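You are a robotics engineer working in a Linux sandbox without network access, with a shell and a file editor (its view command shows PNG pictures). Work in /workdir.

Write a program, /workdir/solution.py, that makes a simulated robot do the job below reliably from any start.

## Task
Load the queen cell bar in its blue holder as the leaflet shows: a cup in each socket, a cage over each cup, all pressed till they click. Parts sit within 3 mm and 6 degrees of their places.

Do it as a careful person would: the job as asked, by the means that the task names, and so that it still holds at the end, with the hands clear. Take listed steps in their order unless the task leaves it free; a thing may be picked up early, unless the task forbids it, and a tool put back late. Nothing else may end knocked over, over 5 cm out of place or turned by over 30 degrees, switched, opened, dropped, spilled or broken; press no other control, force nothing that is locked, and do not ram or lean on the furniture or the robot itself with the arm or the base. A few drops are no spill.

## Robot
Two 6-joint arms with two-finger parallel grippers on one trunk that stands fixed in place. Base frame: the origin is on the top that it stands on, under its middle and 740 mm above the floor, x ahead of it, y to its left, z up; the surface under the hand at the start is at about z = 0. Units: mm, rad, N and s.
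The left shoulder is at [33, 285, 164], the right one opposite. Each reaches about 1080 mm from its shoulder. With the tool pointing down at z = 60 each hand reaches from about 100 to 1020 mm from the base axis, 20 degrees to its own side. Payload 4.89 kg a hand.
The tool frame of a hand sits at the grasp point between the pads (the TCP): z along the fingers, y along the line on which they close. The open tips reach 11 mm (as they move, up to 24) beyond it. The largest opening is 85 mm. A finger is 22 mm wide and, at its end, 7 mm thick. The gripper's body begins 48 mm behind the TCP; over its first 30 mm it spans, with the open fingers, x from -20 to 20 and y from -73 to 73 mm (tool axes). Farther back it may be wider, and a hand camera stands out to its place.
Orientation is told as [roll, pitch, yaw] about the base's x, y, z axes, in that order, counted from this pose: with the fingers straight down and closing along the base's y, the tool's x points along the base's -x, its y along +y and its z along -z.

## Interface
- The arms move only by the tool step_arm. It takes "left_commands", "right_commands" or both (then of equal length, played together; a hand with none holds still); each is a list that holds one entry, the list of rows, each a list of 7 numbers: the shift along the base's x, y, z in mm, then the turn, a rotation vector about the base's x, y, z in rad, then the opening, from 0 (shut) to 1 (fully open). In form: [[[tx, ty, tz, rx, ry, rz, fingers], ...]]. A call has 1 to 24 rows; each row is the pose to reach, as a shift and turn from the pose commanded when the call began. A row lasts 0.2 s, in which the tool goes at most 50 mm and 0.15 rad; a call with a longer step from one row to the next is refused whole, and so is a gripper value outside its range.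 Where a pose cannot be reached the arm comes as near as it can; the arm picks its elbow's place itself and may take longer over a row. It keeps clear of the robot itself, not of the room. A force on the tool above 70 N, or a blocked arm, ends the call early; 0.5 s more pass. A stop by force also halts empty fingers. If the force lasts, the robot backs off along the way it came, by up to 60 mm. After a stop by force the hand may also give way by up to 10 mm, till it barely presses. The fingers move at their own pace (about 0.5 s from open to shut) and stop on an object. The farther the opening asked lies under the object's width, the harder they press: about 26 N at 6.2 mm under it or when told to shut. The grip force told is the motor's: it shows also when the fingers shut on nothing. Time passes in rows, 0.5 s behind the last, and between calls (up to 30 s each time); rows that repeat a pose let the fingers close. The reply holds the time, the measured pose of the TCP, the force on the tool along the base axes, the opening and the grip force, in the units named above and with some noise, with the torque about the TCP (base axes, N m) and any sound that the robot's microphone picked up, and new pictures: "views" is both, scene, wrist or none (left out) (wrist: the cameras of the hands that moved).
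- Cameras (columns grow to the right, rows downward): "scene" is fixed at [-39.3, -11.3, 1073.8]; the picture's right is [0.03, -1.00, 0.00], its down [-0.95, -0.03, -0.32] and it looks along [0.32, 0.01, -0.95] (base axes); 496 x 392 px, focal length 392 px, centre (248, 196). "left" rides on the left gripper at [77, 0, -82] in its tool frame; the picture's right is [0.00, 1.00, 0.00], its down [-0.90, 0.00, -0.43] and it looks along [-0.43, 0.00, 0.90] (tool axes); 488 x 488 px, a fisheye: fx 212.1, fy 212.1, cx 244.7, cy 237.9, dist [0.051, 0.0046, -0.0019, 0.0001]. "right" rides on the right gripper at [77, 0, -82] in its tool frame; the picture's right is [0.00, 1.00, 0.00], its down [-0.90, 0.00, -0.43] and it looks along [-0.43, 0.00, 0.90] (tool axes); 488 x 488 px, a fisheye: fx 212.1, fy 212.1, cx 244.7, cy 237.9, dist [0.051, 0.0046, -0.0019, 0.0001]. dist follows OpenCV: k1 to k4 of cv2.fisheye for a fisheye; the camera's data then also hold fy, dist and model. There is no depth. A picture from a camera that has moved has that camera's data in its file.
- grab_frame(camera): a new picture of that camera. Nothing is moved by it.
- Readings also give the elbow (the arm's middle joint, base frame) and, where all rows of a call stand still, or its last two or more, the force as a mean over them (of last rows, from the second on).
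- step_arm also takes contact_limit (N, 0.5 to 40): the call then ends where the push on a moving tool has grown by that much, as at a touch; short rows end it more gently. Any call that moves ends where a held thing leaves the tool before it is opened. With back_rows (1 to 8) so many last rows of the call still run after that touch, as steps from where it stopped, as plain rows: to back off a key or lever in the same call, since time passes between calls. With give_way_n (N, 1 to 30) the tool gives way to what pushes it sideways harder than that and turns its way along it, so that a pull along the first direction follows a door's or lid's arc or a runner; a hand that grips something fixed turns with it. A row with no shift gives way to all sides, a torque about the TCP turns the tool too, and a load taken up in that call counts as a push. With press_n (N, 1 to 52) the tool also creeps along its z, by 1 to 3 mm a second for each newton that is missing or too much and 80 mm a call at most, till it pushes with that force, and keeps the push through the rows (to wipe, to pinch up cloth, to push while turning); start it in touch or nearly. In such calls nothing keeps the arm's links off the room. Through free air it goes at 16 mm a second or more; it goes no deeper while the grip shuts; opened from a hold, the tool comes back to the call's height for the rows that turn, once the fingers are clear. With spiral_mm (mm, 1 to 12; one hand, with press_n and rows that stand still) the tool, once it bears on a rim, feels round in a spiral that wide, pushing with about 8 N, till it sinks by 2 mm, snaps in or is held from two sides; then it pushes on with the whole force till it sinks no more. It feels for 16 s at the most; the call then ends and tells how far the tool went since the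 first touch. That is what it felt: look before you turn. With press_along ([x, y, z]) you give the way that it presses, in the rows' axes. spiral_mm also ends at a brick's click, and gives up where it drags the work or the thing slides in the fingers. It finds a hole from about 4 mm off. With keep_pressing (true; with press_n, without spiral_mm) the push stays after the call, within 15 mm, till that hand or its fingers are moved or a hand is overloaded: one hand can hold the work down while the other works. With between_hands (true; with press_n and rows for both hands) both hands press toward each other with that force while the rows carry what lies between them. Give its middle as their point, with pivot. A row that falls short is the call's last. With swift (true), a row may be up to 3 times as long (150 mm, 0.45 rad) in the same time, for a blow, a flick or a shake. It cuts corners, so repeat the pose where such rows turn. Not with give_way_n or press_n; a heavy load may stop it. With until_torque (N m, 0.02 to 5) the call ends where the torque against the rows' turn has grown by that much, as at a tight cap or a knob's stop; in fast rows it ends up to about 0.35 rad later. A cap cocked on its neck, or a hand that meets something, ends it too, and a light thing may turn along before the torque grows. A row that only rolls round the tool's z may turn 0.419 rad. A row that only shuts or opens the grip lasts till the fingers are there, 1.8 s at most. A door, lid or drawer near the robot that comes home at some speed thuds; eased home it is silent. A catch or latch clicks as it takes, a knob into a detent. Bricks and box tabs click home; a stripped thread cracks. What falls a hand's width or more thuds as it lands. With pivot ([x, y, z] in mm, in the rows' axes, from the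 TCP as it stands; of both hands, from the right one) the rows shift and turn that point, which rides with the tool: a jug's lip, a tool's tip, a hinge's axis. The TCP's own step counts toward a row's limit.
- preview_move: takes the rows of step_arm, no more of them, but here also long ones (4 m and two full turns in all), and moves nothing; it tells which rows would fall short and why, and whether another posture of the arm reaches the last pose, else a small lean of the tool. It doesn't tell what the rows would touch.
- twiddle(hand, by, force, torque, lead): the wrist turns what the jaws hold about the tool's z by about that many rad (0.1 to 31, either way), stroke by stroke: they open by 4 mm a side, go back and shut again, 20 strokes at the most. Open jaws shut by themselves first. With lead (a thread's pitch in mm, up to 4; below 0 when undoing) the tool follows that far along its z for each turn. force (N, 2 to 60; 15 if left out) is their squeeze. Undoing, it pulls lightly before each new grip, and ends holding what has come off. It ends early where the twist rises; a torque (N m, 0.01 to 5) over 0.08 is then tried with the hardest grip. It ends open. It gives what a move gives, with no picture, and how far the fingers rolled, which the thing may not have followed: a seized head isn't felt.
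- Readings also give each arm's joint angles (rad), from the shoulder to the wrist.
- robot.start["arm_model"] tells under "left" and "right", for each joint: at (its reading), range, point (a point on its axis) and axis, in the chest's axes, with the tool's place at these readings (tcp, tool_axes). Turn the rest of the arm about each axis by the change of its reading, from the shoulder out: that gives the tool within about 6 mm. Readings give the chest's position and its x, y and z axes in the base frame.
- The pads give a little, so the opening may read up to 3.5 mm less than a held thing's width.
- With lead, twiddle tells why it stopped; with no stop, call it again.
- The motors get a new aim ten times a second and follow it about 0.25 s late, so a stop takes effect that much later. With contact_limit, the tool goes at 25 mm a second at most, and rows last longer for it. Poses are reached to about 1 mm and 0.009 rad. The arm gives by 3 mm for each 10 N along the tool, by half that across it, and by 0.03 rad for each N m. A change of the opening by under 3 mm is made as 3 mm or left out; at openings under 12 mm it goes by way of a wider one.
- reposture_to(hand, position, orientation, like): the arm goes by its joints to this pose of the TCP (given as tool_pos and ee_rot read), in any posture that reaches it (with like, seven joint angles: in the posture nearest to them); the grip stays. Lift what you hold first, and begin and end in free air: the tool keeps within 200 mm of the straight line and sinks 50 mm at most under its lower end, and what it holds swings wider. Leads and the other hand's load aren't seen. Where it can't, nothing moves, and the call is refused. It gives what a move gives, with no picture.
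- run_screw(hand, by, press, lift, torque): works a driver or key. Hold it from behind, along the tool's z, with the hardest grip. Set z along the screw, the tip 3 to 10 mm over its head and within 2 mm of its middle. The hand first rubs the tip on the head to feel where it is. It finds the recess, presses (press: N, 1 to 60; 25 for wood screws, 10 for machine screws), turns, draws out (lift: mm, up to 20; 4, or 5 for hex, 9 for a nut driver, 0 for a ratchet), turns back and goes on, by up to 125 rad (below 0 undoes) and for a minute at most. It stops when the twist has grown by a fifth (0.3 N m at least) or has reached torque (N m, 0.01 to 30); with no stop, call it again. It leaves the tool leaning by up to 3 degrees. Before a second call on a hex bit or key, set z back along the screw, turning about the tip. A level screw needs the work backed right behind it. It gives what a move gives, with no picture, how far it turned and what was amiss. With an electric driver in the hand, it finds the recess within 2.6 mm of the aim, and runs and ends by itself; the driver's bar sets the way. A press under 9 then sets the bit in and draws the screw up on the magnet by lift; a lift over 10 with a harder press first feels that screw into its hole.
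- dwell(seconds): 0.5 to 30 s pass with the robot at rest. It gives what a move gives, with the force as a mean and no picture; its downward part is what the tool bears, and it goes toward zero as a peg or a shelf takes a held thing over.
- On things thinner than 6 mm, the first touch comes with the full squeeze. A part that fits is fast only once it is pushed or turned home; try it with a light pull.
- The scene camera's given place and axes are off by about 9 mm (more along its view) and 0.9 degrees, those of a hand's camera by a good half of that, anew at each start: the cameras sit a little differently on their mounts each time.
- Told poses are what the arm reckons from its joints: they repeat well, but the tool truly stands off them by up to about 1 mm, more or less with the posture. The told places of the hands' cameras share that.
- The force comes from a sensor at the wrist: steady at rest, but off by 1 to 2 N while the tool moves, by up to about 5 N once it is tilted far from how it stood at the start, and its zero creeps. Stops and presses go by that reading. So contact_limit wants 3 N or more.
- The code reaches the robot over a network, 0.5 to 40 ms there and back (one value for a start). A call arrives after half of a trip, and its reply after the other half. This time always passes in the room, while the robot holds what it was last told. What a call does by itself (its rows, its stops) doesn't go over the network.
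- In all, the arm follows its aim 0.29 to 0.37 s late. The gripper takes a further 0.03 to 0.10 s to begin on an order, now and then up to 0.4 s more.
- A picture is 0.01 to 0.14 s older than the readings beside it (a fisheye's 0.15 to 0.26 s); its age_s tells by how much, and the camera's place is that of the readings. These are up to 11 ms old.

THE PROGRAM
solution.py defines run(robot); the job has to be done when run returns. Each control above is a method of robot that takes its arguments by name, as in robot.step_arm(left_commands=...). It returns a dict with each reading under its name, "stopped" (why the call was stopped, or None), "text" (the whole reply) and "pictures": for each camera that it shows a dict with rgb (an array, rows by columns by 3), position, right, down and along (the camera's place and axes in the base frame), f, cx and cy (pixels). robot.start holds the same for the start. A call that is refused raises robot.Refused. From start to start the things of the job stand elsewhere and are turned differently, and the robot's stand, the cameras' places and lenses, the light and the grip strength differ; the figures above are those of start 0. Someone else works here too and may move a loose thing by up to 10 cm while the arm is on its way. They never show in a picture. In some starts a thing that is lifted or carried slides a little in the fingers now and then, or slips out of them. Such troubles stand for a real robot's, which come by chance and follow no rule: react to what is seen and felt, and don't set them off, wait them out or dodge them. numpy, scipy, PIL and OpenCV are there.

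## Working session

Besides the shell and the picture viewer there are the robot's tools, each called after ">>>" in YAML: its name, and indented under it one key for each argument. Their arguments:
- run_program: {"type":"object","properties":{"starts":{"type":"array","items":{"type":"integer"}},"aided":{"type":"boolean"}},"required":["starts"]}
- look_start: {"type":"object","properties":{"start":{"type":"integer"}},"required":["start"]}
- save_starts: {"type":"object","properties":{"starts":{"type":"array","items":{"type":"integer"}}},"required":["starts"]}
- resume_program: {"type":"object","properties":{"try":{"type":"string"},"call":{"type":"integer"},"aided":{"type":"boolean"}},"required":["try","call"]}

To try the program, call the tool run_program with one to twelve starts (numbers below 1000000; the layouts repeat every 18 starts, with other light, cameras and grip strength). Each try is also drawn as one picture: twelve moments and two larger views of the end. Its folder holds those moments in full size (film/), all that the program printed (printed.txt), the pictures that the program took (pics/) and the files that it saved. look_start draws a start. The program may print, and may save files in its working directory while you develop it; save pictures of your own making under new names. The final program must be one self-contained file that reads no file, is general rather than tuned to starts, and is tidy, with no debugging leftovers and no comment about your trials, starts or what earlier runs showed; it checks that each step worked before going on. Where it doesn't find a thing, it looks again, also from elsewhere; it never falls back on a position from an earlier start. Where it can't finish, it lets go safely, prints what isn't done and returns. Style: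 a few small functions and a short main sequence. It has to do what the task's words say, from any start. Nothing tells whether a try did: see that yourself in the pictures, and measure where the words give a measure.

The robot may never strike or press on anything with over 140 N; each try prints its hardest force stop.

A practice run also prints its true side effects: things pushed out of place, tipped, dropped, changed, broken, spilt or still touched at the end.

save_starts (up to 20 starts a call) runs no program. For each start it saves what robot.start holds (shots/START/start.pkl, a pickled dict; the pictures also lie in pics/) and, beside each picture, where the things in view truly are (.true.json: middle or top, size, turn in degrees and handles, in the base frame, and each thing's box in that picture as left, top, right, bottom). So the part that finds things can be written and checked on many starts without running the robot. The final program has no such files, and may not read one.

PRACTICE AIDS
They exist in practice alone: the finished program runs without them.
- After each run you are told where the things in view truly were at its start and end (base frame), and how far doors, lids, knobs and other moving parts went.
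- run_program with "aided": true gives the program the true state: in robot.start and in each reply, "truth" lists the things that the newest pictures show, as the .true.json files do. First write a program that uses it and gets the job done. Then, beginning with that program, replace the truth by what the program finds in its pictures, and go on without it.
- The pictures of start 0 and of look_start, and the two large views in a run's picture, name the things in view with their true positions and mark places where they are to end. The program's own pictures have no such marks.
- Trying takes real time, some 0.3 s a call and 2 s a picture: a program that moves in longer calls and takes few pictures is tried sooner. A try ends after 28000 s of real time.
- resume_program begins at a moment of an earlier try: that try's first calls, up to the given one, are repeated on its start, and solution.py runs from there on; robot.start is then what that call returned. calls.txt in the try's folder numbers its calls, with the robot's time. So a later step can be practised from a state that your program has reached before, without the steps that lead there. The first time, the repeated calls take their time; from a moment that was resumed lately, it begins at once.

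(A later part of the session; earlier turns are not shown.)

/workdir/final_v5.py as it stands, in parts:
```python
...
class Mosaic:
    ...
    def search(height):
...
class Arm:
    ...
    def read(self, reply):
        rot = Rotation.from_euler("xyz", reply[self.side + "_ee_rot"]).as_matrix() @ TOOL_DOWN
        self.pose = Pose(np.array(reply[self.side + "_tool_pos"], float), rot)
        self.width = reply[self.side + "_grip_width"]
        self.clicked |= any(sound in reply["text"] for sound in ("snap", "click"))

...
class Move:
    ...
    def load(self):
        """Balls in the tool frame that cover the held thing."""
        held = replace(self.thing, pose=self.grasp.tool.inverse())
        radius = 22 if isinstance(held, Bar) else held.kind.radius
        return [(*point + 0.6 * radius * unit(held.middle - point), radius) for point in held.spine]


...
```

>>> run_program:
  starts: [300,301,302,303,304,305,306,307,308,309]

```text
start 300: the program ran to its end; ended at 966 s after 460 calls; force stops 0; side effects: none; picture: runs/027_start300/film.png
truly, at the start (base frame, mm): cell bar middle [230.0, -232.0, 12.0], turned -90.0 degrees; queen cell cup middle [260.0, 340.0, 9.0], turned 176.0 degrees; roller cage middle [226.0, 195.0, 14.0], turned 127.0 degrees; queen cell cup middle [158.0, -46.0, 9.0], turned 2.0 degrees; roller cage middle [319.0, -7.0, 26.0], turned -43.0 degrees; queen cell cup middle [188.0, 51.0, 9.0], turned 87.0 degrees; roller cage middle [304.0, -82.0, 26.0], turned 152.0 degrees; queen cell cup middle [418.0, 73.0, 9.0], turned -128.0 degrees; roller cage middle [358.0, -382.0, 14.0], turned -166.0 degrees; queen cell cup middle [364.0, 381.0, 9.0], turned 112.0 degrees; roller cage middle [414.0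, -72.0, 20.0], turned 127.0 degrees; cell bar leaflet middle [616.0, -111.0, 133.0], turned -92.0 degrees; cage rack middle [340.0, -275.0, 11.0], turned -90.0 degrees; cup rack middle [340.0, 255.0, 10.0], turned -90.0 degrees
truly, at the end (base frame, mm): cell bar middle [340.0, -10.0, 34.0], turned -90.0 degrees; queen cell cup middle [340.0, 80.0, 55.0], turned 14.0 degrees; roller cage middle [340.0, -10.0, 73.0], turned -121.0 degrees; queen cell cup middle [340.0, -100.0, 55.0], turned 120.0 degrees; roller cage middle [340.0, -100.0, 73.0], turned -114.0 degrees; queen cell cup middle [340.0, 35.0, 55.0], turned 39.0 degrees; roller cage middle [340.0, 35.0, 73.0], turned -68.0 degrees; roller cage middle [340.0, -55.0, 73.0], turned -27.0 degrees; queen cell cup middle [340.0, -10.0, 55.0], turned 163.0 degrees; roller cage middle [340.0, 80.0, 73.0], turned -125.0 degrees; frame bottom bar middle [370.0, 575.0, 25.0], turned -90.0 degrees; frame top bar middle [310.0, 575.0, 30.0], turned -90.0 degrees; bar rest middle [340.0, 575.0, 10.0], turned -90.0 degrees; cage rack middle [340.0, -275.0, 11.0], turned -90.0 degrees; cup rack middle [340.0, 255.0, 10.0], turned -90.0 degrees
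The cell bar is loaded.

start 301: the program ran to its end; ended at 1131 s after 566 calls; force stops 0; side effects: none; picture: runs/027_start301/film.png
truly, at the start (base frame, mm): cell bar middle [169.0, 140.0, 12.0], turned -114.0 degrees; queen cell cup middle [312.0, 380.0, 9.0], turned -51.0 degrees; roller cage middle [187.0, -78.0, 14.0], turned -138.0 degrees; queen cell cup middle [268.0, 180.0, 21.0], turned -138.0 degrees; roller cage middle [398.0, -250.0, 14.0], turned 73.0 degrees; queen cell cup middle [181.0, 378.0, 9.0], turned -132.0 degrees; roller cage middle [278.0, -276.0, 19.0], turned -158.0 degrees; queen cell cup middle [312.0, 341.0, 9.0], turned 146.0 degrees; roller cage middle [348.0, -170.0, 24.0], turned 95.0 degrees; queen cell cup middle [353.0, 170.0, 9.0], turned -73.0 degrees; roller cage middle [359.0, 20.0, 14.0], turned 81.0 degrees; cell bar leaflet middle [552.0, 0.0, 133.0], turned -93.0 degrees; cup rack middle [385.0, 356.0, 10.0], turned -88.0 degrees
truly, at the end (base frame, mm): cell bar middle [290.0, 91.0, 34.0], turned 90.0 degrees; queen cell cup middle [290.0, 136.0, 55.0], turned 13.0 degrees; roller cage middle [290.0, 136.0, 73.0], turned -120.0 degrees; queen cell cup middle [290.0, 1.0, 55.0], turned -70.0 degrees; roller cage middle [290.0, 181.0, 73.0], turned -80.0 degrees; queen cell cup middle [290.0, 91.0, 55.0], turned 66.0 degrees; roller cage middle [290.0, 46.0, 73.0], turned -49.0 degrees; roller cage middle [290.0, 91.0, 73.0], turned -62.0 degrees; roller cage middle [290.0, 1.0, 73.0], turned -28.0 degrees; cup rack middle [386.0, 356.0, 10.0], turned -88.0 degrees
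The cell bar is loaded.

start 302: the program ran to its end; ended at 1123 s after 524 calls; force stops 0; side effects: none; picture: runs/027_start302/film.png
truly, at the start (base frame, mm): cell bar middle [110.0, 102.0, 12.0], turned -106.0 degrees; queen cell cup middle [454.0, 105.0, 9.0], turned 68.0 degrees; roller cage middle [202.0, 34.0, 14.0], turned -40.0 degrees; queen cell cup middle [342.0, -36.0, 21.0], turned -72.0 degrees; roller cage middle [242.0, 75.0, 14.0], turned -147.0 degrees; queen cell cup middle [420.0, 170.0, 9.0], turned -22.0 degrees; roller cage middle [470.0, -127.0, 14.0], turned 6.0 degrees; queen cell cup middle [400.0, 36.0, 9.0], turned 0.0 degrees; roller cage middle [438.0, -145.0, 14.0], turned 175.0 degrees; queen cell cup middle [245.0, 277.0, 9.0], turned 38.0 degrees; roller cage middle [459.0, -198.0, 14.0], turned 13.0 degrees; cell bar leaflet middle [605.0, 165.0, 133.0], turned -96.0 degrees; cup rack middle [340.0, 305.0, 10.0], turned -90.0 degrees; cage rack middle [340.0, -225.0, 11.0], turned -90.0 degrees
truly, at the end (base frame, mm): cell bar middle [341.0, 40.0, 34.0], turned -90.0 degrees; queen cell cup middle [341.0, 85.0, 55.0], turned 67.0 degrees; roller cage middle [341.0, 130.0, 73.0], turned 41.0 degrees; queen cell cup middle [341.0, -50.0, 55.0], turned 54.0 degrees; roller cage middle [341.0, 85.0, 73.0], turned 95.0 degrees; queen cell cup middle [341.0, 40.0, 55.0], turned -173.0 degrees; roller cage middle [341.0, -50.0, 73.0], turned -25.0 degrees; queen cell cup middle [341.0, 130.0, 55.0], turned 88.0 degrees; roller cage middle [341.0, -5.0, 73.0], turned 145.0 degrees; queen cell cup middle [341.0, -5.0, 55.0], turned 159.0 degrees; roller cage middle [341.0, 40.0, 73.0], turned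 -111.0 degrees; frame bottom bar middle [370.0, 625.0, 25.0], turned -90.0 degrees; frame top bar middle [310.0, 625.0, 30.0], turned -90.0 degrees; bar rest middle [340.0, 625.0, 10.0], turned -90.0 degrees; cup rack middle [340.0, 305.0, 10.0], turned -90.0 degrees; cage rack middle [340.0, -225.0, 11.0], turned -90.0 degrees
The cell bar is loaded.

start 303: the program ran to its end; ended at 1816 s after 849 calls; force stops 0; side effects: none; picture: runs/027_start303/film.png
truly, at the start (base frame, mm): cell bar middle [188.0, 25.0, 12.0], turned -93.0 degrees; queen cell cup middle [374.0, 239.0, 9.0], turned 79.0 degrees; roller cage middle [176.0, -287.0, 14.0], turned -47.0 degrees; queen cell cup middle [117.0, 111.0, 9.0], turned -154.0 degrees; roller cage middle [402.0, -44.0, 14.0], turned -129.0 degrees; queen cell cup middle [296.0, 64.0, 21.0], turned 122.0 degrees; roller cage middle [328.0, 2.0, 26.0], turned 66.0 degrees; queen cell cup middle [262.0, -33.0, 21.0], turned 6.0 degrees; roller cage middle [171.0, -184.0, 14.0], turned -162.0 degrees; queen cell cup middle [149.0, 220.0, 9.0], turned 36.0 degrees; roller cage middle [415.0, -400.0, 19.0], turned 0.0 degrees; cell bar leaflet middle [555.0, 10.0, 133.0], turned -93.0 degrees; cage rack middle [356.0, -313.0, 11.0], turned -71.0 degrees; cup rack middle [290.0, 255.0, 10.0], turned -90.0 degrees
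truly, at the end (base frame, mm): cell bar middle [291.0, -10.0, 34.0], turned -90.0 degrees; roller cage middle [66.0, -320.0, 14.0], turned 74.0 degrees; queen cell cup middle [291.0, -10.0, 55.0], turned 28.0 degrees; roller cage middle [291.0, 35.0, 73.0], turned 53.0 degrees; queen cell cup middle [291.0, -55.0, 55.0], turned -113.0 degrees; roller cage middle [291.0, 80.0, 73.0], turned 26.0 degrees; queen cell cup middle [291.0, -100.0, 55.0], turned 73.0 degrees; roller cage middle [291.0, -10.0, 73.0], turned 113.0 degrees; roller cage middle [291.0, -55.0, 73.0], turned -55.0 degrees; frame bottom bar middle [320.0, 575.0, 25.0], turned -90.0 degrees; frame top bar middle [260.0, 575.0, 30.0], turned -90.0 degrees; bar rest middle [290.0, 575.0, 10.0], turned -90.0 degrees; cage rack middle [356.0, -313.0, 11.0], turned -71.0 degrees; cup rack middle [290.0, 255.0, 10.0], turned -90.0 degrees
Trying again: the thing slipped out of the fingers
Trying again: a cage is not where it was
Trying again: the thing slipped out of the fingers
Trying again: no cage is in sight
Trying again: no cage is in sight
Trying again: nothing can be got at
Trying again: nothing can be got at
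Trying again: nothing can be got at
Trying again: nothing can be got at
Trying again: nothing can be got at
Trying again: nothing can be got at
Not done: cage 5

start 304: the program ran to its end; ended at 1305 s after 608 calls; force stops 0; side effects: none; picture: runs/027_start304/film.png
truly, at the start (base frame, mm): cell bar middle [173.0, 160.0, 12.0], turned -88.0 degrees; queen cell cup middle [398.0, 148.0, 9.0], turned -29.0 degrees; roller cage middle [369.0, -238.0, 24.0], turned 51.0 degrees; queen cell cup middle [184.0, 360.0, 9.0], turned 12.0 degrees; roller cage middle [203.0, -93.0, 14.0], turned 83.0 degrees; queen cell cup middle [220.0, 176.0, 9.0], turned 92.0 degrees; roller cage middle [374.0, -309.0, 19.0], turned -48.0 degrees; queen cell cup middle [363.0, 196.0, 9.0], turned -63.0 degrees; roller cage middle [177.0, -223.0, 14.0], turned -168.0 degrees; queen cell cup middle [107.0, 149.0, 9.0], turned 141.0 degrees; roller cage middle [511.0, -293.0, 14.0], turned -54.0 degrees; cell bar leaflet middle [543.0, 136.0, 133.0], turned -92.0 degrees; cage rack middle [371.0, -202.0, 11.0], turned -95.0 degrees
truly, at the end (base frame, mm): cell bar middle [290.0, 90.0, 34.0], turned -90.0 degrees; roller cage middle [290.0, 0.0, 73.0], turned -26.0 degrees; queen cell cup middle [290.0, 45.0, 55.0], turned 179.0 degrees; roller cage middle [290.0, 90.0, 73.0], turned -90.0 degrees; roller cage middle [290.0, 45.0, 73.0], turned -63.0 degrees; queen cell cup middle [290.0, 0.0, 55.0], turned 159.0 degrees; roller cage middle [290.0, 180.0, 73.0], turned -120.0 degrees; roller cage middle [290.0, 135.0, 73.0], turned -130.0 degrees; cup rack middle [290.0, 355.0, 10.0], turned -90.0 degrees; frame bottom bar middle [320.0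, 675.0, 25.0], turned -90.0 degrees; frame top bar middle [260.0, 675.0, 30.0], turned -90.0 degrees; bar rest middle [290.0, 675.0, 10.0], turned -90.0 degrees; cell bar leaflet middle [543.0, 136.0, 133.0], turned -92.0 degrees; cage rack middle [371.0, -202.0, 11.0], turned -95.0 degrees
Trying again: the fingers met something on the way down
Trying again: the thing slipped out of the fingers
Trying again: on a closer look there is no room for the fingers
Trying again: on a closer look there is no room for the fingers
The cell bar is loaded.

start 305: the program ran to its end; ended at 1011 s after 483 calls; force stops 0; side effects: none; picture: runs/027_start305/film.png
truly, at the start (base frame, mm): cell bar middle [159.0, 89.0, 12.0], turned 85.0 degrees; queen cell cup middle [442.0, 89.0, 9.0], turned 35.0 degrees; roller cage middle [311.0, -351.0, 14.0], turned -44.0 degrees; queen cell cup middle [227.0, 29.0, 9.0], turned 21.0 degrees; roller cage middle [287.0, 18.0, 24.0], turned -112.0 degrees; queen cell cup middle [288.0, 415.0, 9.0], turned 57.0 degrees; roller cage middle [315.0, -298.0, 19.0], turned -47.0 degrees; queen cell cup middle [228.0, 338.0, 9.0], turned -71.0 degrees; roller cage middle [239.0, -65.0, 14.0], turned -62.0 degrees; queen cell cup middle [321.0, -43.0, 21.0], turned 157.0 degrees; roller cage middle [434.0, -111.0, 14.0], turned 173.0 degrees; cell bar leaflet middle [607.0, 142.0, 133.0], turned -87.0 degrees; cup rack middle [340.0, 305.0, 10.0], turned -90.0 degrees
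truly, at the end (base frame, mm): cell bar middle [340.0, 40.0, 34.0], turned 90.0 degrees; roller cage middle [340.0, -5.0, 73.0], turned 12.0 degrees; roller cage middle [340.0, 130.0, 73.0], turned -39.0 degrees; queen cell cup middle [340.0, -5.0, 55.0], turned 168.0 degrees; roller cage middle [340.0, -50.0, 73.0], turned 5.0 degrees; roller cage middle [340.0, 40.0, 73.0], turned 5.0 degrees; queen cell cup middle [340.0, -50.0, 55.0], turned 43.0 degrees; roller cage middle [340.0, 85.0, 73.0], turned 117.0 degrees; frame bottom bar middle [370.0, 625.0, 25.0], turned -90.0 degrees; frame top bar middle [310.0, 625.0, 30.0], turned -90.0 degrees; bar rest middle [340.0, 625.0, 10.0], turned -90.0 degrees; cup rack middle [340.0, 305.0, 10.0], turned -90.0 degrees; cage rack middle [252.0, -249.0, 11.0], turned -108.0 degrees; cell bar leaflet middle [607.0, 142.0, 133.0], turned -87.0 degrees
The cell bar is loaded.

start 306: the program ran to its end; ended at 1187 s after 593 calls; force stops 0; side effects: none; picture: runs/027_start306/film.png
truly, at the start (base frame, mm): cell bar middle [156.0, 237.0, 12.0], turned 88.0 degrees; queen cell cup middle [326.0, 260.0, 9.0], turned -59.0 degrees; roller cage middle [209.0, 130.0, 14.0], turned -30.0 degrees; queen cell cup middle [430.0, 204.0, 9.0], turned 94.0 degrees; roller cage middle [169.0, -257.0, 14.0], turned -124.0 degrees; queen cell cup middle [300.0, 105.0, 21.0], turned -46.0 degrees; roller cage middle [167.0, 38.0, 14.0], turned -125.0 degrees; queen cell cup middle [293.0, 476.0, 9.0], turned 130.0 degrees; roller cage middle [438.0, -222.0, 14.0], turned 58.0 degrees; queen cell cup middle [415.0, 297.0, 9.0], turned -29.0 degrees; cell bar leaflet middle [579.0, 96.0, 133.0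], turned -93.0 degrees; cup rack middle [340.0, 355.0, 10.0], turned -90.0 degrees
truly, at the end (base frame, mm): cell bar middle [340.0, 91.0, 34.0], turned 90.0 degrees; queen cell cup middle [340.0, 181.0, 55.0], turned 68.0 degrees; roller cage middle [340.0, 46.0, 73.0], turned -111.0 degrees; queen cell cup middle [340.0, 1.0, 55.0], turned -79.0 degrees; roller cage middle [340.0, 136.0, 73.0], turned -121.0 degrees; queen cell cup middle [340.0, 46.0, 55.0], turned 63.0 degrees; roller cage middle [340.0, 181.0, 73.0], turned 41.0 degrees; queen cell cup middle [340.0, 91.0, 55.0], turned 76.0 degrees; roller cage middle [340.0, 91.0, 73.0], turned -101.0 degrees; queen cell cup middle [340.0, 136.0, 55.0], turned 36.0 degrees; roller cage middle [340.0, 1.0, 73.0], turned -55.0 degrees; cup rack middle [340.0, 355.0, 10.0], turned -90.0 degrees; frame bottom bar middle [370.0, 675.0, 25.0], turned -90.0 degrees; frame top bar middle [310.0, 675.0, 30.0], turned -90.0 degrees; bar rest middle [340.0, 675.0, 10.0], turned -90.0 degrees
Trying again: the fingers met something on the way down
Trying again: the fingers met something on the way down
The cell bar is loaded.

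start 307: the program ran to its end; ended at 1125 s after 533 calls; force stops 0; side effects: none; picture: runs/027_start307/film.png
truly, at the start (base frame, mm): cell bar middle [120.0, 53.0, 12.0], turned 107.0 degrees; queen cell cup middle [324.0, 454.0, 9.0], turned -94.0 degrees; roller cage middle [470.0, -42.0, 14.0], turned 164.0 degrees; queen cell cup middle [237.0, 199.0, 9.0], turned -54.0 degrees; roller cage middle [144.0, -104.0, 14.0], turned 87.0 degrees; queen cell cup middle [334.0, 403.0, 9.0], turned 27.0 degrees; roller cage middle [414.0, -121.0, 14.0], turned -81.0 degrees; queen cell cup middle [260.0, 110.0, 9.0], turned 4.0 degrees; roller cage middle [335.0, -327.0, 14.0], turned 7.0 degrees; queen cell cup middle [320.0, 31.0, 21.0], turned 93.0 degrees; roller cage middle [389.0, -288.0, 24.0], turned 66.0 degrees; cell bar leaflet middle [586.0, -23.0, 133.0], turned -96.0 degrees; cage rack middle [371.0, -228.0, 11.0], turned -83.0 degrees
truly, at the end (base frame, mm): cell bar middle [340.0, 40.0, 34.0], turned 90.0 degrees; queen cell cup middle [340.0, 40.0, 55.0], turned 39.0 degrees; roller cage middle [340.0, -50.0, 73.0], turned -73.0 degrees; queen cell cup middle [340.0, -5.0, 55.0], turned 160.0 degrees; roller cage middle [340.0, 85.0, 73.0], turned -69.0 degrees; roller cage middle [340.0, 130.0, 73.0], turned -64.0 degrees; queen cell cup middle [340.0, 85.0, 55.0], turned -148.0 degrees; roller cage middle [340.0, -5.0, 73.0], turned -89.0 degrees; queen cell cup middle [340.0, -50.0, 55.0], turned 20.0 degrees; roller cage middle [340.0, 40.0, 73.0], turned -88.0 degrees; frame bottom bar middle [370.0, 625.0, 25.0], turned -90.0 degrees; frame top bar middle [310.0, 625.0, 30.0], turned -90.0 degrees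; bar rest middle [340.0, 625.0, 10.0], turned -90.0 degrees; cup rack middle [340.0, 305.0, 10.0], turned -90.0 degrees; cage rack middle [370.0, -229.0, 11.0], turned -82.0 degrees
Trying again: the fingers met something on the way down
The cell bar is loaded.

start 308: the program ran to its end; ended at 1054 s after 535 calls; force stops 0; side effects: none; picture: runs/027_start308/film.png
truly, at the start (base frame, mm): cell bar middle [242.0, 42.0, 12.0], turned -90.0 degrees; queen cell cup middle [260.0, 365.0, 9.0], turned -110.0 degrees; roller cage middle [136.0, 82.0, 14.0], turned -52.0 degrees; queen cell cup middle [333.0, 421.0, 9.0], turned -136.0 degrees; roller cage middle [373.0, 113.0, 26.0], turned 177.0 degrees; queen cell cup middle [169.0, 216.0, 9.0], turned -32.0 degrees; roller cage middle [176.0, -98.0, 14.0], turned -102.0 degrees; queen cell cup middle [420.0, 130.0, 9.0], turned -62.0 degrees; roller cage middle [469.0, -306.0, 14.0], turned -102.0 degrees; queen cell cup middle [255.0, 208.0, 9.0], turned 110.0 degrees; roller cage middle [312.0, -179.0, 14.0], turned -62.0 degrees; cell bar leaflet middle [582.0, 40.0, 133.0], turned -87.0 degrees; cup rack middle [367.0, 325.0, 10.0], turned -93.0 degrees; cage rack middle [396.0, -209.0, 11.0], turned -86.0 degrees
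truly, at the end (base frame, mm): cell bar middle [340.0, 39.0, 34.0], turned -90.0 degrees; queen cell cup middle [340.0, 84.0, 55.0], turned 51.0 degrees; roller cage middle [340.0, -51.0, 73.0], turned -88.0 degrees; queen cell cup middle [340.0, 129.0, 55.0], turned 112.0 degrees; roller cage middle [340.0, 39.0, 73.0], turned -159.0 degrees; queen cell cup middle [340.0, -51.0, 55.0], turned 119.0 degrees; roller cage middle [340.0, 129.0, 73.0], turned -98.0 degrees; queen cell cup middle [340.0, -6.0, 55.0], turned 81.0 degrees; roller cage middle [340.0, -6.0, 73.0], turned -139.0 degrees; queen cell cup middle [340.0, 39.0, 55.0], turned 153.0 degrees; roller cage middle [340.0, 84.0, 73.0], turned -42.0 degrees; frame bottom bar middle [370.0, 625.0, 25.0], turned -90.0 degrees; frame top bar middle [310.0, 625.0, 30.0], turned -90.0 degrees; cup rack middle [367.0, 325.0, 10.0], turned -93.0 degrees; bar rest middle [340.0, 625.0, 10.0], turned -90.0 degrees; cage rack middle [396.0, -209.0, 11.0], turned -86.0 degrees
Trying again: on a closer look there is no room for the fingers
Trying again: the fingers did not close on the thing
Trying again: no cup is in sight
The cell bar is loaded.

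start 309: the program ran to its end; ended at 879 s after 431 calls; force stops 0; side effects: none; picture: runs/027_start309/film.png
truly, at the start (base frame, mm): cell bar middle [134.0, -110.0, 12.0], turned 86.0 degrees; queen cell cup middle [456.0, 195.0, 9.0], turned -166.0 degrees; roller cage middle [206.0, -74.0, 14.0], turned -147.0 degrees; queen cell cup middle [344.0, 55.0, 21.0], turned -116.0 degrees; roller cage middle [444.0, -264.0, 14.0], turned 131.0 degrees; queen cell cup middle [180.0, 111.0, 9.0], turned 49.0 degrees; roller cage middle [341.0, -126.0, 20.0], turned -89.0 degrees; queen cell cup middle [233.0, 217.0, 9.0], turned 39.0 degrees; roller cage middle [451.0, -1.0, 14.0], turned -6.0 degrees; queen cell cup middle [253.0, 42.0, 9.0], turned 15.0 degrees; roller cage middle [355.0, -337.0, 14.0], turned 45.0 degrees; cell bar leaflet middle [608.0, 96.0, 133.0], turned -91.0 degrees; cage rack middle [340.0, -225.0, 11.0], turned -90.0 degrees
truly, at the end (base frame, mm): cell bar middle [340.0, 41.0, 34.0], turned 90.0 degrees; roller cage middle [340.0, 86.0, 73.0], turned -118.0 degrees; queen cell cup middle [340.0, -49.0, 55.0], turned 90.0 degrees; roller cage middle [340.0, 131.0, 73.0], turned -140.0 degrees; queen cell cup middle [340.0, 41.0, 55.0], turned 40.0 degrees; roller cage middle [340.0, -49.0, 73.0], turned -25.0 degrees; roller cage middle [340.0, 41.0, 73.0], turned -118.0 degrees; queen cell cup middle [340.0, -4.0, 55.0], turned -159.0 degrees; roller cage middle [340.0, -4.0, 73.0], turned -30.0 degrees; frame bottom bar middle [370.0, 625.0, 25.0], turned -90.0 degrees; frame top bar middle [310.0, 625.0, 30.0], turned -90.0 degrees; bar rest middle [340.0, 625.0, 10.0], turned -90.0 degrees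; cup rack middle [340.0, 305.0, 10.0], turned -90.0 degrees; cage rack middle [340.0, -225.0, 11.0], turned -90.0 degrees
The cell bar is loaded.
```

```bash
cd /workdir; cat > t_slip.py <<'EOF'
import sys,glob,pickle,re,numpy as np
np.set_printoptions(precision=0,suppress=True)
for run in sorted(glob.glob('runs/02[0-9]_*')+glob.glob('runs/03*')):
    if not re.search(sys.argv[1] if sys.argv[1:] else '',run): continue
    try: L=open(run+'/log.txt').read().split('\n')
    except Exception: continue
    ld=lambda i:pickle.load(open(run+'/shot%03d.pkl'%i,'rb'))
    parts=lambda ids:{(t['name'][-4:],tuple(t['centre'])):t for i in ids for t in ld(i)['truth'] or [] if t['name'] in('roller cage','queen cell cup','cell bar')}
    seen={}; 
    for i,l in enumerate(L):
        if l.startswith('  shot'): last=int(l.split()[1])
        if l.startswith('move'): mv=l
        if l.startswith('SETBACK the thing slipped'):
            ev=L[i-1]
            before=parts(range(0,last+1)); after=parts([int(k.split()[1]) for k in L[i:i+30] if k.startswith('  shot')][:8])
            new=[k for k in after if all(np.linalg.norm(np.subtract(k[1],b[1]))>4 for b in before if b[0]==k[0]) and not(k[1][2] in(55,73,34))]
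            a=[np.array(x.split(),float) for x in re.findall(r'\[(.*?)\]',mv)]
            m=re.findall(r'\[([-\d., ]+)\]',ev)
            at=np.array(m[0].split(',') if ',' in m[0] else m[0].split(),float) if m else None
            print(run[5:],'DROP' if 'DROP' in ev else '    ','from',a[0],'to',a[3],'at',at,'->',[(k[0],tuple(map(int,k[1])),round(np.hypot(*(np.array(k[1])-at)[:2]))) for k in new])
EOF
python t_slip.py; tail -n +1 runs/027_start303/calls.txt | grep -n -i "left the\|slip" | head
```

```text
020_start108      from [457. 372.   8.] to [340. 135.  38.] at [458. 359. 104.] -> [(' cup', (517, 453, 9), 111)]
020_start108      from [516. 453.   8.] to [340. 135.  38.] at [494. 415. 104.] -> [(' cup', (482, 379, 9), 38)]
020_start108      from [481. 379.   8.] to [474. 212.  10.] at [467. 243. 130.] -> [(' cup', (470, 258, 9), 15)]
020_start108      from [ 169. -257.   14.] to [340.  90.  37.] at [ 262. -104.  191.] -> [('cage', (237, -171, 24), 71)]
020_start117      from [259.  10.  26.] to [ 433. -336.   15.] at [284. -12. 130.] -> [('cage', (306, -6, 26), 23), ('cage', (267, -96, 25), 85)]
020_start117      from [400. 179.  12.] to [290. -10.  22.] at [392. 166. 104.] -> []
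020_start120      from [ 358. -382.   14.] to [340.  80.  37.] at [ 442. -244.  190.] -> [('cage', (343, -520, -726), 294)]
020_start123      from [413.  84.   8.] to [ 290. -100.   38.] at [383.  52. 104.] -> [(' cup', (370, 65, 9), 18)]
020_start123      from [149. 220.   8.] to [204. 153.  10.] at [196. 147.  80.] -> [(' cup', (214, 139, 9), 20)]
020_start125      from [320. -42.  22.] to [ 429. -238.   10.] at [ 410. -227.   62.] -> [(' cup', (507, -276, 9), 109)]
021_start127 DROP from [237. 199.   8.] to [340. -50.  38.] at [324. -14. 104.] -> [(' cup', (272, -82, 9), 86)]
021_start127 DROP from [260. 111.   8.] to [340.  40.  38.] at [322.  66.  95.] -> [(' cup', (199, 22, 9), 131)]
021_start127 DROP from [334. 403.   8.] to [188. 235.  10.] at [295. 300.  67.] -> [(' cup', (203, 295, 9), 92)]
021_start127 DROP from [ 144. -104.   14.] to [223. -36.  15.] at [181. -39.  58.] -> [('cage', (182, -34, 14), 5)]
021_start127 DROP from [ 414. -120.   14.] to [ 238. -156.   15.] at [ 227. -137.   61.] -> [('cage', (242, -149, 14), 19)]
021_start127 DROP from [ 446. -380.   14.] to [340.  -5.  37.] at [ 390. -148.  157.] -> [('cage', (412, -110, 14), 44)]
021_start131 DROP from [222. -94.   8.] to [340. -50.  38.] at [255. -48.  76.] -> [(' cup', (176, -113, 9), 102)]
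021_start131 DROP from [185. 252.   8.] to [340.  -5.  38.] at [321.  14. 102.] -> [(' cup', (331, 13, 51), 10)]
021_start131 DROP from [252. 268.   8.] to [340.  40.  38.] at [344. 128.  98.] -> [(' cup', (263, -8, 9), 158)]
021_start131 DROP from [460. 115.   8.] to [340.  85.  38.] at [380.  94.  99.] -> [(' cup', (418, 72, 9), 44)]
021_start131 DROP from [223. 352.   8.] to [191. 152.  10.] at [205. 158.  58.] -> [(' cup', (205, 159, 9), 1)]
021_start131      from [ 228. -250.   14.] to [340.  40.  37.] at [314. -67. 168.] -> [('cage', (383, -146, 23), 105)]
021_start131      from [ 458. -305.   14.] to [340.  -5.  37.] at [356. -57. 168.] -> [('cage', (409, -138, 14), 97), ('cage', (-1108, 33, -726), 1467)]
021_start133 DROP from [292. 107.  21.] to [198.  39.  10.] at [187.  20.  61.] -> [(' cup', (158, -30, 9), 58)]
021_start133 DROP from [286. 463.   8.] to [206. 100.  10.] at [189. 100.  82.] -> [(' cup', (162, 113, 9), 31)]
021_start133 DROP from [208. 452.   8.] to [182. -36.  10.] at [207. -10.  68.] -> [(' cup', (136, 45, 9), 90)]
021_start133 DROP from [190. 106.   8.] to [290. 180.  38.] at [267.  42. 133.] -> [(' cup', (221, 84, 9), 62)]
021_start133 DROP from [210. 201.  14.] to [290. 180.  37.] at [279. 133. 168.] -> [('cage', (73, 330, 14), 285)]
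021_start137 DROP from [427. 223.   8.] to [340.  40.  38.] at [332.  48.  99.] -> [('cage', (462, 49, 14), 130), (' cup', (401, 56, 9), 70)]
021_start137 DROP from [464. 283.   8.] to [340.  85.  38.] at [367. 122.  98.] -> [(' cup', (446, 117, 9), 79)]
021_start137 DROP from [246.  40.  14.] to [340. 130.  37.] at [352. 140. 153.] -> [('cage', (341, 130, 74), 15)]
021_start137 DROP from [ 267. -103.   14.] to [340.  85.  37.] at [351.  75. 168.] -> [('cage', (412, -50, 14), 139), ('cage', (459, -82, 14), 190)]
021_start137 DROP from [412. -50.  14.] to [340.  40.  37.] at [401.  -7. 134.] -> [('cage', (406, 117, 14), 124)]
021_start137 DROP from [458. -82.  14.] to [ 460. -164.   15.] at [ 460. -200.   68.] -> [('cage', (469, -200, 14), 9)]
021_start137 DROP from [406. 118.  14.] to [251. 148.  15.] at [223. 124.  80.] -> [('cage', (218, 134, 14), 11)]
021_start138 DROP from [158. -46.   8.] to [ 340. -100.   38.] at [286. -99. 100.] -> [(' cup', (216, -142, 9), 82)]
021_start138 DROP from [188.  51.   8.] to [340.  35.  38.] at [268.   3.  73.] -> [(' cup', (242, -52, 9), 61), ('cage', (217, -4, 14), 51)]
021_start138 DROP from [463. 113.   8.] to [340.  80.  38.] at [366.  94.  99.] -> [(' cup', (422, 209, 9), 128)]
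021_start138      from [226. 195.  14.] to [340. -10.  37.] at [349.  -3. 197.] -> [('cage', (540, 371, 14), 420)]
021_start138 DROP from [ 358. -381.   14.] to [ 340. -100.   37.] at [ 343. -158.  133.] -> [('cage', (285, -178, 14), 61)]
021_start142 DROP from [173. 160.  12.] to [290.  90.  22.] at [234. 119.  86.] -> [(' bar', (248, 103, 24), 21)]
021_start142 DROP from [107. 149.   8.] to [206. 100.  10.] at [189. 100.  61.] -> [(' cup', (153, 106, 9), 36)]
021_start142 DROP from [ 177. -223.   14.] to [290. 180.  37.] at [283. 109. 168.] -> [('cage', (350, 107, 22), 67)]
021_start142 DROP from [350. 107.  22.] to [ 442. -381.   15.] at [ 492. -288.   64.] -> [('cage', (445, -268, 14), 51)]
021_start142 DROP from [ 370. -366.   14.] to [290.   0.  37.] at [310. -47. 166.] -> [('cage', (291, -85, 20), 43)]
022_start200      from [260. 366.   8.] to [340.  40.  38.] at [ 0.  0. -1.] -> [(' cup', (423, 98, 9), 434)]
022_start201      from [451.  -1.  14.] to [340.  40.  37.] at [430.   3.  60.] -> [('cage', (461, 12, 14), 32)]
022_start202      from [250. 396.   8.] to [340.  40.  38.] at [370.  60.  99.] -> [(' cup', (445, 68, 9), 75), ('cage', (423, -137, 14), 204)]
022_start207      from [269. -71.  27.] to [208. -51.  15.] at [184. -10.  61.] -> [('cage', (212, -29, 14), 34)]
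022_start207      from [400. 240.   8.] to [ 290. -100.   38.] at [370.  49.  63.] -> [(' cup', (356, 87, 9), 40)]
022_start207      from [430. 219.   8.] to [ 290. -100.   38.] at [396.  79.  61.] -> [(' cup', (351, 58, 9), 50)]
025_start228      from [303. -83.  26.] to [460. -71.  15.] at [438. -46.  62.] -> [('cage', (439, -86, 14), 40), ('cage', (477, -154, 14), 114)]
025_start235      from [119.  53.  12.] to [340.  40.  22.] at [140.  60.  73.] -> [(' bar', (124, 60, 12), 17)]
026_start236      from [222. 114.   8.] to [340.  40.  38.] at [287.  69.  81.] -> [(' cup', (243, 103, 9), 55)]
026_start239      from [204. 161.   8.] to [340. 130.  38.] at [258. 155.  58.] -> [(' cup', (245, 221, 9), 67)]
026_start241      from [109. 167.  12.] to [290.  90.  22.] at [113. 169.  82.] -> []
026_start241      from [111. 166.  12.] to [290.  90.  22.] at [139. 151.  83.] -> []
026_start241      from [187. 101.   8.] to [290. 180.  38.] at [257. 109. 121.] -> [(' cup', (227, -32, 9), 145)]
026_start241      from [417. 131.   8.] to [290. 180.  38.] at [366. 143.  74.] -> [(' cup', (380, 161, 9), 23)]
```

```bash
cd /workdir && ls runs/027_start303/film runs/027_start303/pics | head -30; wc -l runs/027_start303/calls.txt; ls runs/027_start303/pics | tail -20 | tr '\n' ' '; cat sim.py | head -60
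```

```text
runs/027_start303/film:
00_0s.png
01_44s.png
02_96s.png
03_176s.png
04_289s.png
05_401s.png
06_646s.png
07_887s.png
08_1113s.png
09_1302s.png
10_1628s.png
11_1816s.png

runs/027_start303/pics:
000_left.json
000_left.png
000_right.json
000_right.png
000_scene.json
000_scene.png
005_right.json
005_right.png
008_right.json
008_right.png
012_right.json
012_right.png
015_right.json
015_right.png
020_left.json
849 runs/027_start303/calls.txt
875_left.json 875_left.png 878_left.json 878_left.png 886_right.json 886_right.png 889_right.json 889_right.png 892_right.json 892_right.png 895_right.json 895_right.png 899_left.json 899_left.png 902_left.json 902_left.png 905_left.json 905_left.png 908_left.json 908_left.png """Planner-only dry run on the true layouts (random part directions)."""
import sys,json,pickle,time
VERB='-v' in sys.argv
log=(lambda *a:print(*a)) if VERB else (lambda *a:0)
exec(''.join(open(f'src/{f}.py').read() for f in('a_base','b_see','c_move','d_plan','e_job')))
np.set_printoptions(precision=1,suppress=True,linewidth=170)
def things(s):
    th={}
    for c in ['scene','left','right']:
        for t in json.load(open(f'shots/{s}/pics/000_{c}.true.json'))['things']: th[(t['name'],tuple(t['centre']))]=t
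    import glob,os
    extra=[pickle.load(open(f,'rb')) for f in sorted(glob.glob(f'runs/01[12]_start{s}/shot00[0-7].pkl'))]
    if os.path.exists(f'data/s{s}.pkl'):
        d=pickle.load(open(f'data/s{s}.pkl','rb')); extra+=d if isinstance(d,list) else []
    for e in extra:
        for t in (e.get('truth') if isinstance(e,dict) else None) or []:
            if not any(k[0]==t['name'] and gap(np.array(k[1]),t['centre'])<15 for k in th): th[(t['name'],tuple(t['centre']))]=t
    return list(th.values())
def build(s,seed):
    rng=np.random.default_rng(seed); T=things(s)
    class R: start=pickle.load(open(f'shots/{s}/start.pkl','rb')); Refused=KeyError
    b=Bench(R); get=lambda n:[t for t in T if t['name']==n]
    fp=lambda t,d=90:flat_pose(*t['centre'][:2],np.radians(t['yaw']+d))
    if not get('cell bar') or not get('cage rack'): return None
    H=[(t['centre'][0],t['centre'][1]+d) for n,d in(('cup rack',-265),('cage rack',265)) for t in get(n) if t['centre'][0] in(290,340) and t['centre'][1]+d in(-10,40,90)]
    if not H: H=[{10:(290,90),16:(290,40),2:(340,40)}.get(s,(290,40))]
    if not get('cup rack'): T.append(dict(name='cup rack',centre=[H[0][0],H[0][1]+265,10],yaw=-90))
    b.holder=flat_pose(*H[0],0)
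    b.fixed+=[box_block(b.holder,box) for box in (PLATE,*SUPPORTS,*POCKETS,NEXT_STATION)]
    for a in b.arms: a.wall=b.holder.pos[0]+WALL
    b.leaflet=[leaflet_block(fp(get('cell bar leaflet')[0])*flat_pose(-96.5,0,0))]
    cr=fp(get('cage rack')[0])
    b.woodwork=[Block(fp(get('cup rack')[0]),55,75,20),Block(cr,55,75,10)]+[Block(flat_pose(*p[:2],0),11,11,22,11) for p in cr(np.array(RACK_SPOTS))]
    b.bar=Bar(fp(get('cell bar')[0]))
    for t in get('queen cell cup')+get('roller cage'):
        k=CUP if 'cup' in t['name'] else CAGE; m=np.array(t['centre'],float)
        if m[2]<k.radius+2: m[2]=k.radius
        opts=[lying(k,m,heading(np.radians(t['yaw']+a))) for a in rng.permutation([0,90,180,270])]
        def cl(p):
            pts=p.pose([(0,y*k.radius,z*k.length) for y in(-.8,0,.8) for z in(0,.25,.5,.75,1)])
            return min(b.obstacles().clearance(np.column_stack([pts,np.zeros(len(pts))])),1)
        b.loose.append(max(opts,key=cl))
    while sum(p.kind is CUP for p in b.loose)<5: b.loose.append(lying(CUP,np.array([230,470,8.5]),EX))
    b.surveyed=True
    return b
def _step(self,poses,**o): self.pose=poses[-1]
Arm.step=_step; Arm.can_follow=lambda s,w:all(s.side_room(s.shape(p,(s.opening,)))[0]>-3 for p in w); Arm.look=lambda s:None
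def _grip(s,o): s.opening=o; s.width=o+8
Arm.grip=_grip
def survey(b): b.surveyed=True
def inspect(b,arm,thing,near): close_views(b,arm,thing,near); return thing
def press_home(b,arm,p): return 0
stats=[]; peaks=[]
_mv=Arm.move
def _move(s,*w,**k):
    if s.task and len(w)>3: peaks.append((s.task.thing.__class__.__name__=='Part' and s.task.thing.kind.name[:2] or 'bar',[int(p.pos[2]) for p in w[1:-2]]))
    _mv(s,*w,**k)
Arm.move=_move
_ld=lay_down
def lay_down(b,arm,goal):
```

View /workdir/runs/027_start303/film.png

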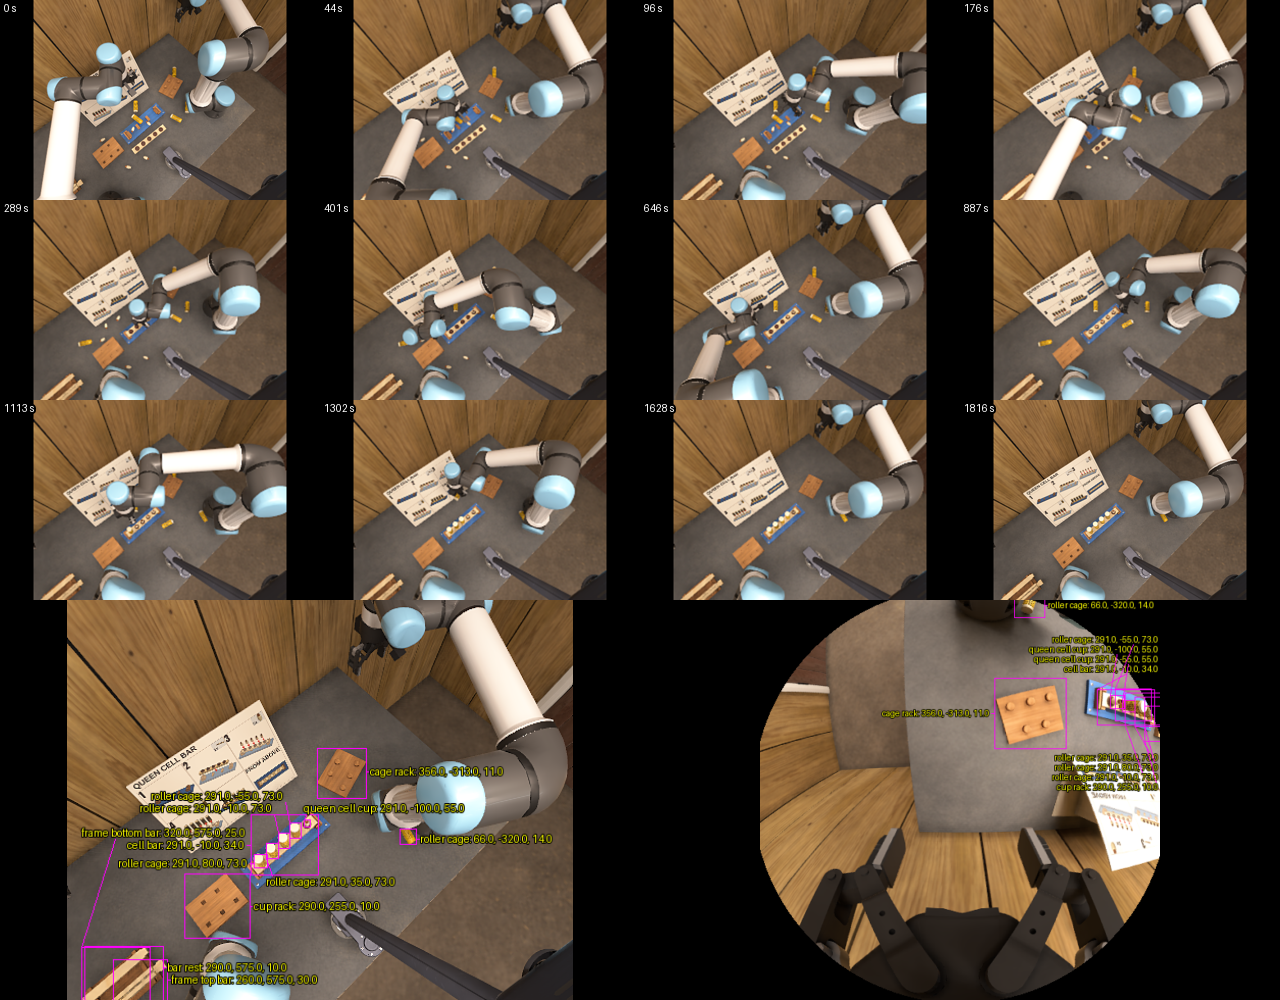

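```bash
cd /workdir && ls && cmp solution.py final_v5.py && wc -l solution.py
```

```text
ba0.py
brief.py
build.sh
cal0_told_left.pkl
cal0_told_right.pkl
cal0_tool_left.pkl
cal0_tool_right.pkl
cal_left.pkl
cal_right.pkl
data
edit.py
final_v5.py
fit_holder.py
fits.pkl
geo.py
geo0.pkl
kin0.py
lg.sh
lib0.py
m1.py
m2.py
m3.py
m4.py
mont.py
moved.py
ov.py
pairs.pkl
pics
prev.pkl
runs
shots
show.py
sim.py
solution.py
src
src_v1
src_v4
src_v5
start0
summ.py
t_bar.py
t_bar2.py
t_base.py
t_big.py
t_cage.py
t_cal.py
t_cal2.py
t_cap.py
t_dbg.py
t_det.py
t_f.py
t_fit.py
t_hand.py
t_leaf.py
t_loc.py
t_m.py
t_pair.py
t_pm.py
t_r.py
t_rect.py
t_roll.py
t_sh.py
t_show.py
t_slip.py
t_w.py
t_w2.py
t_wall.py
v
1329 solution.py
```

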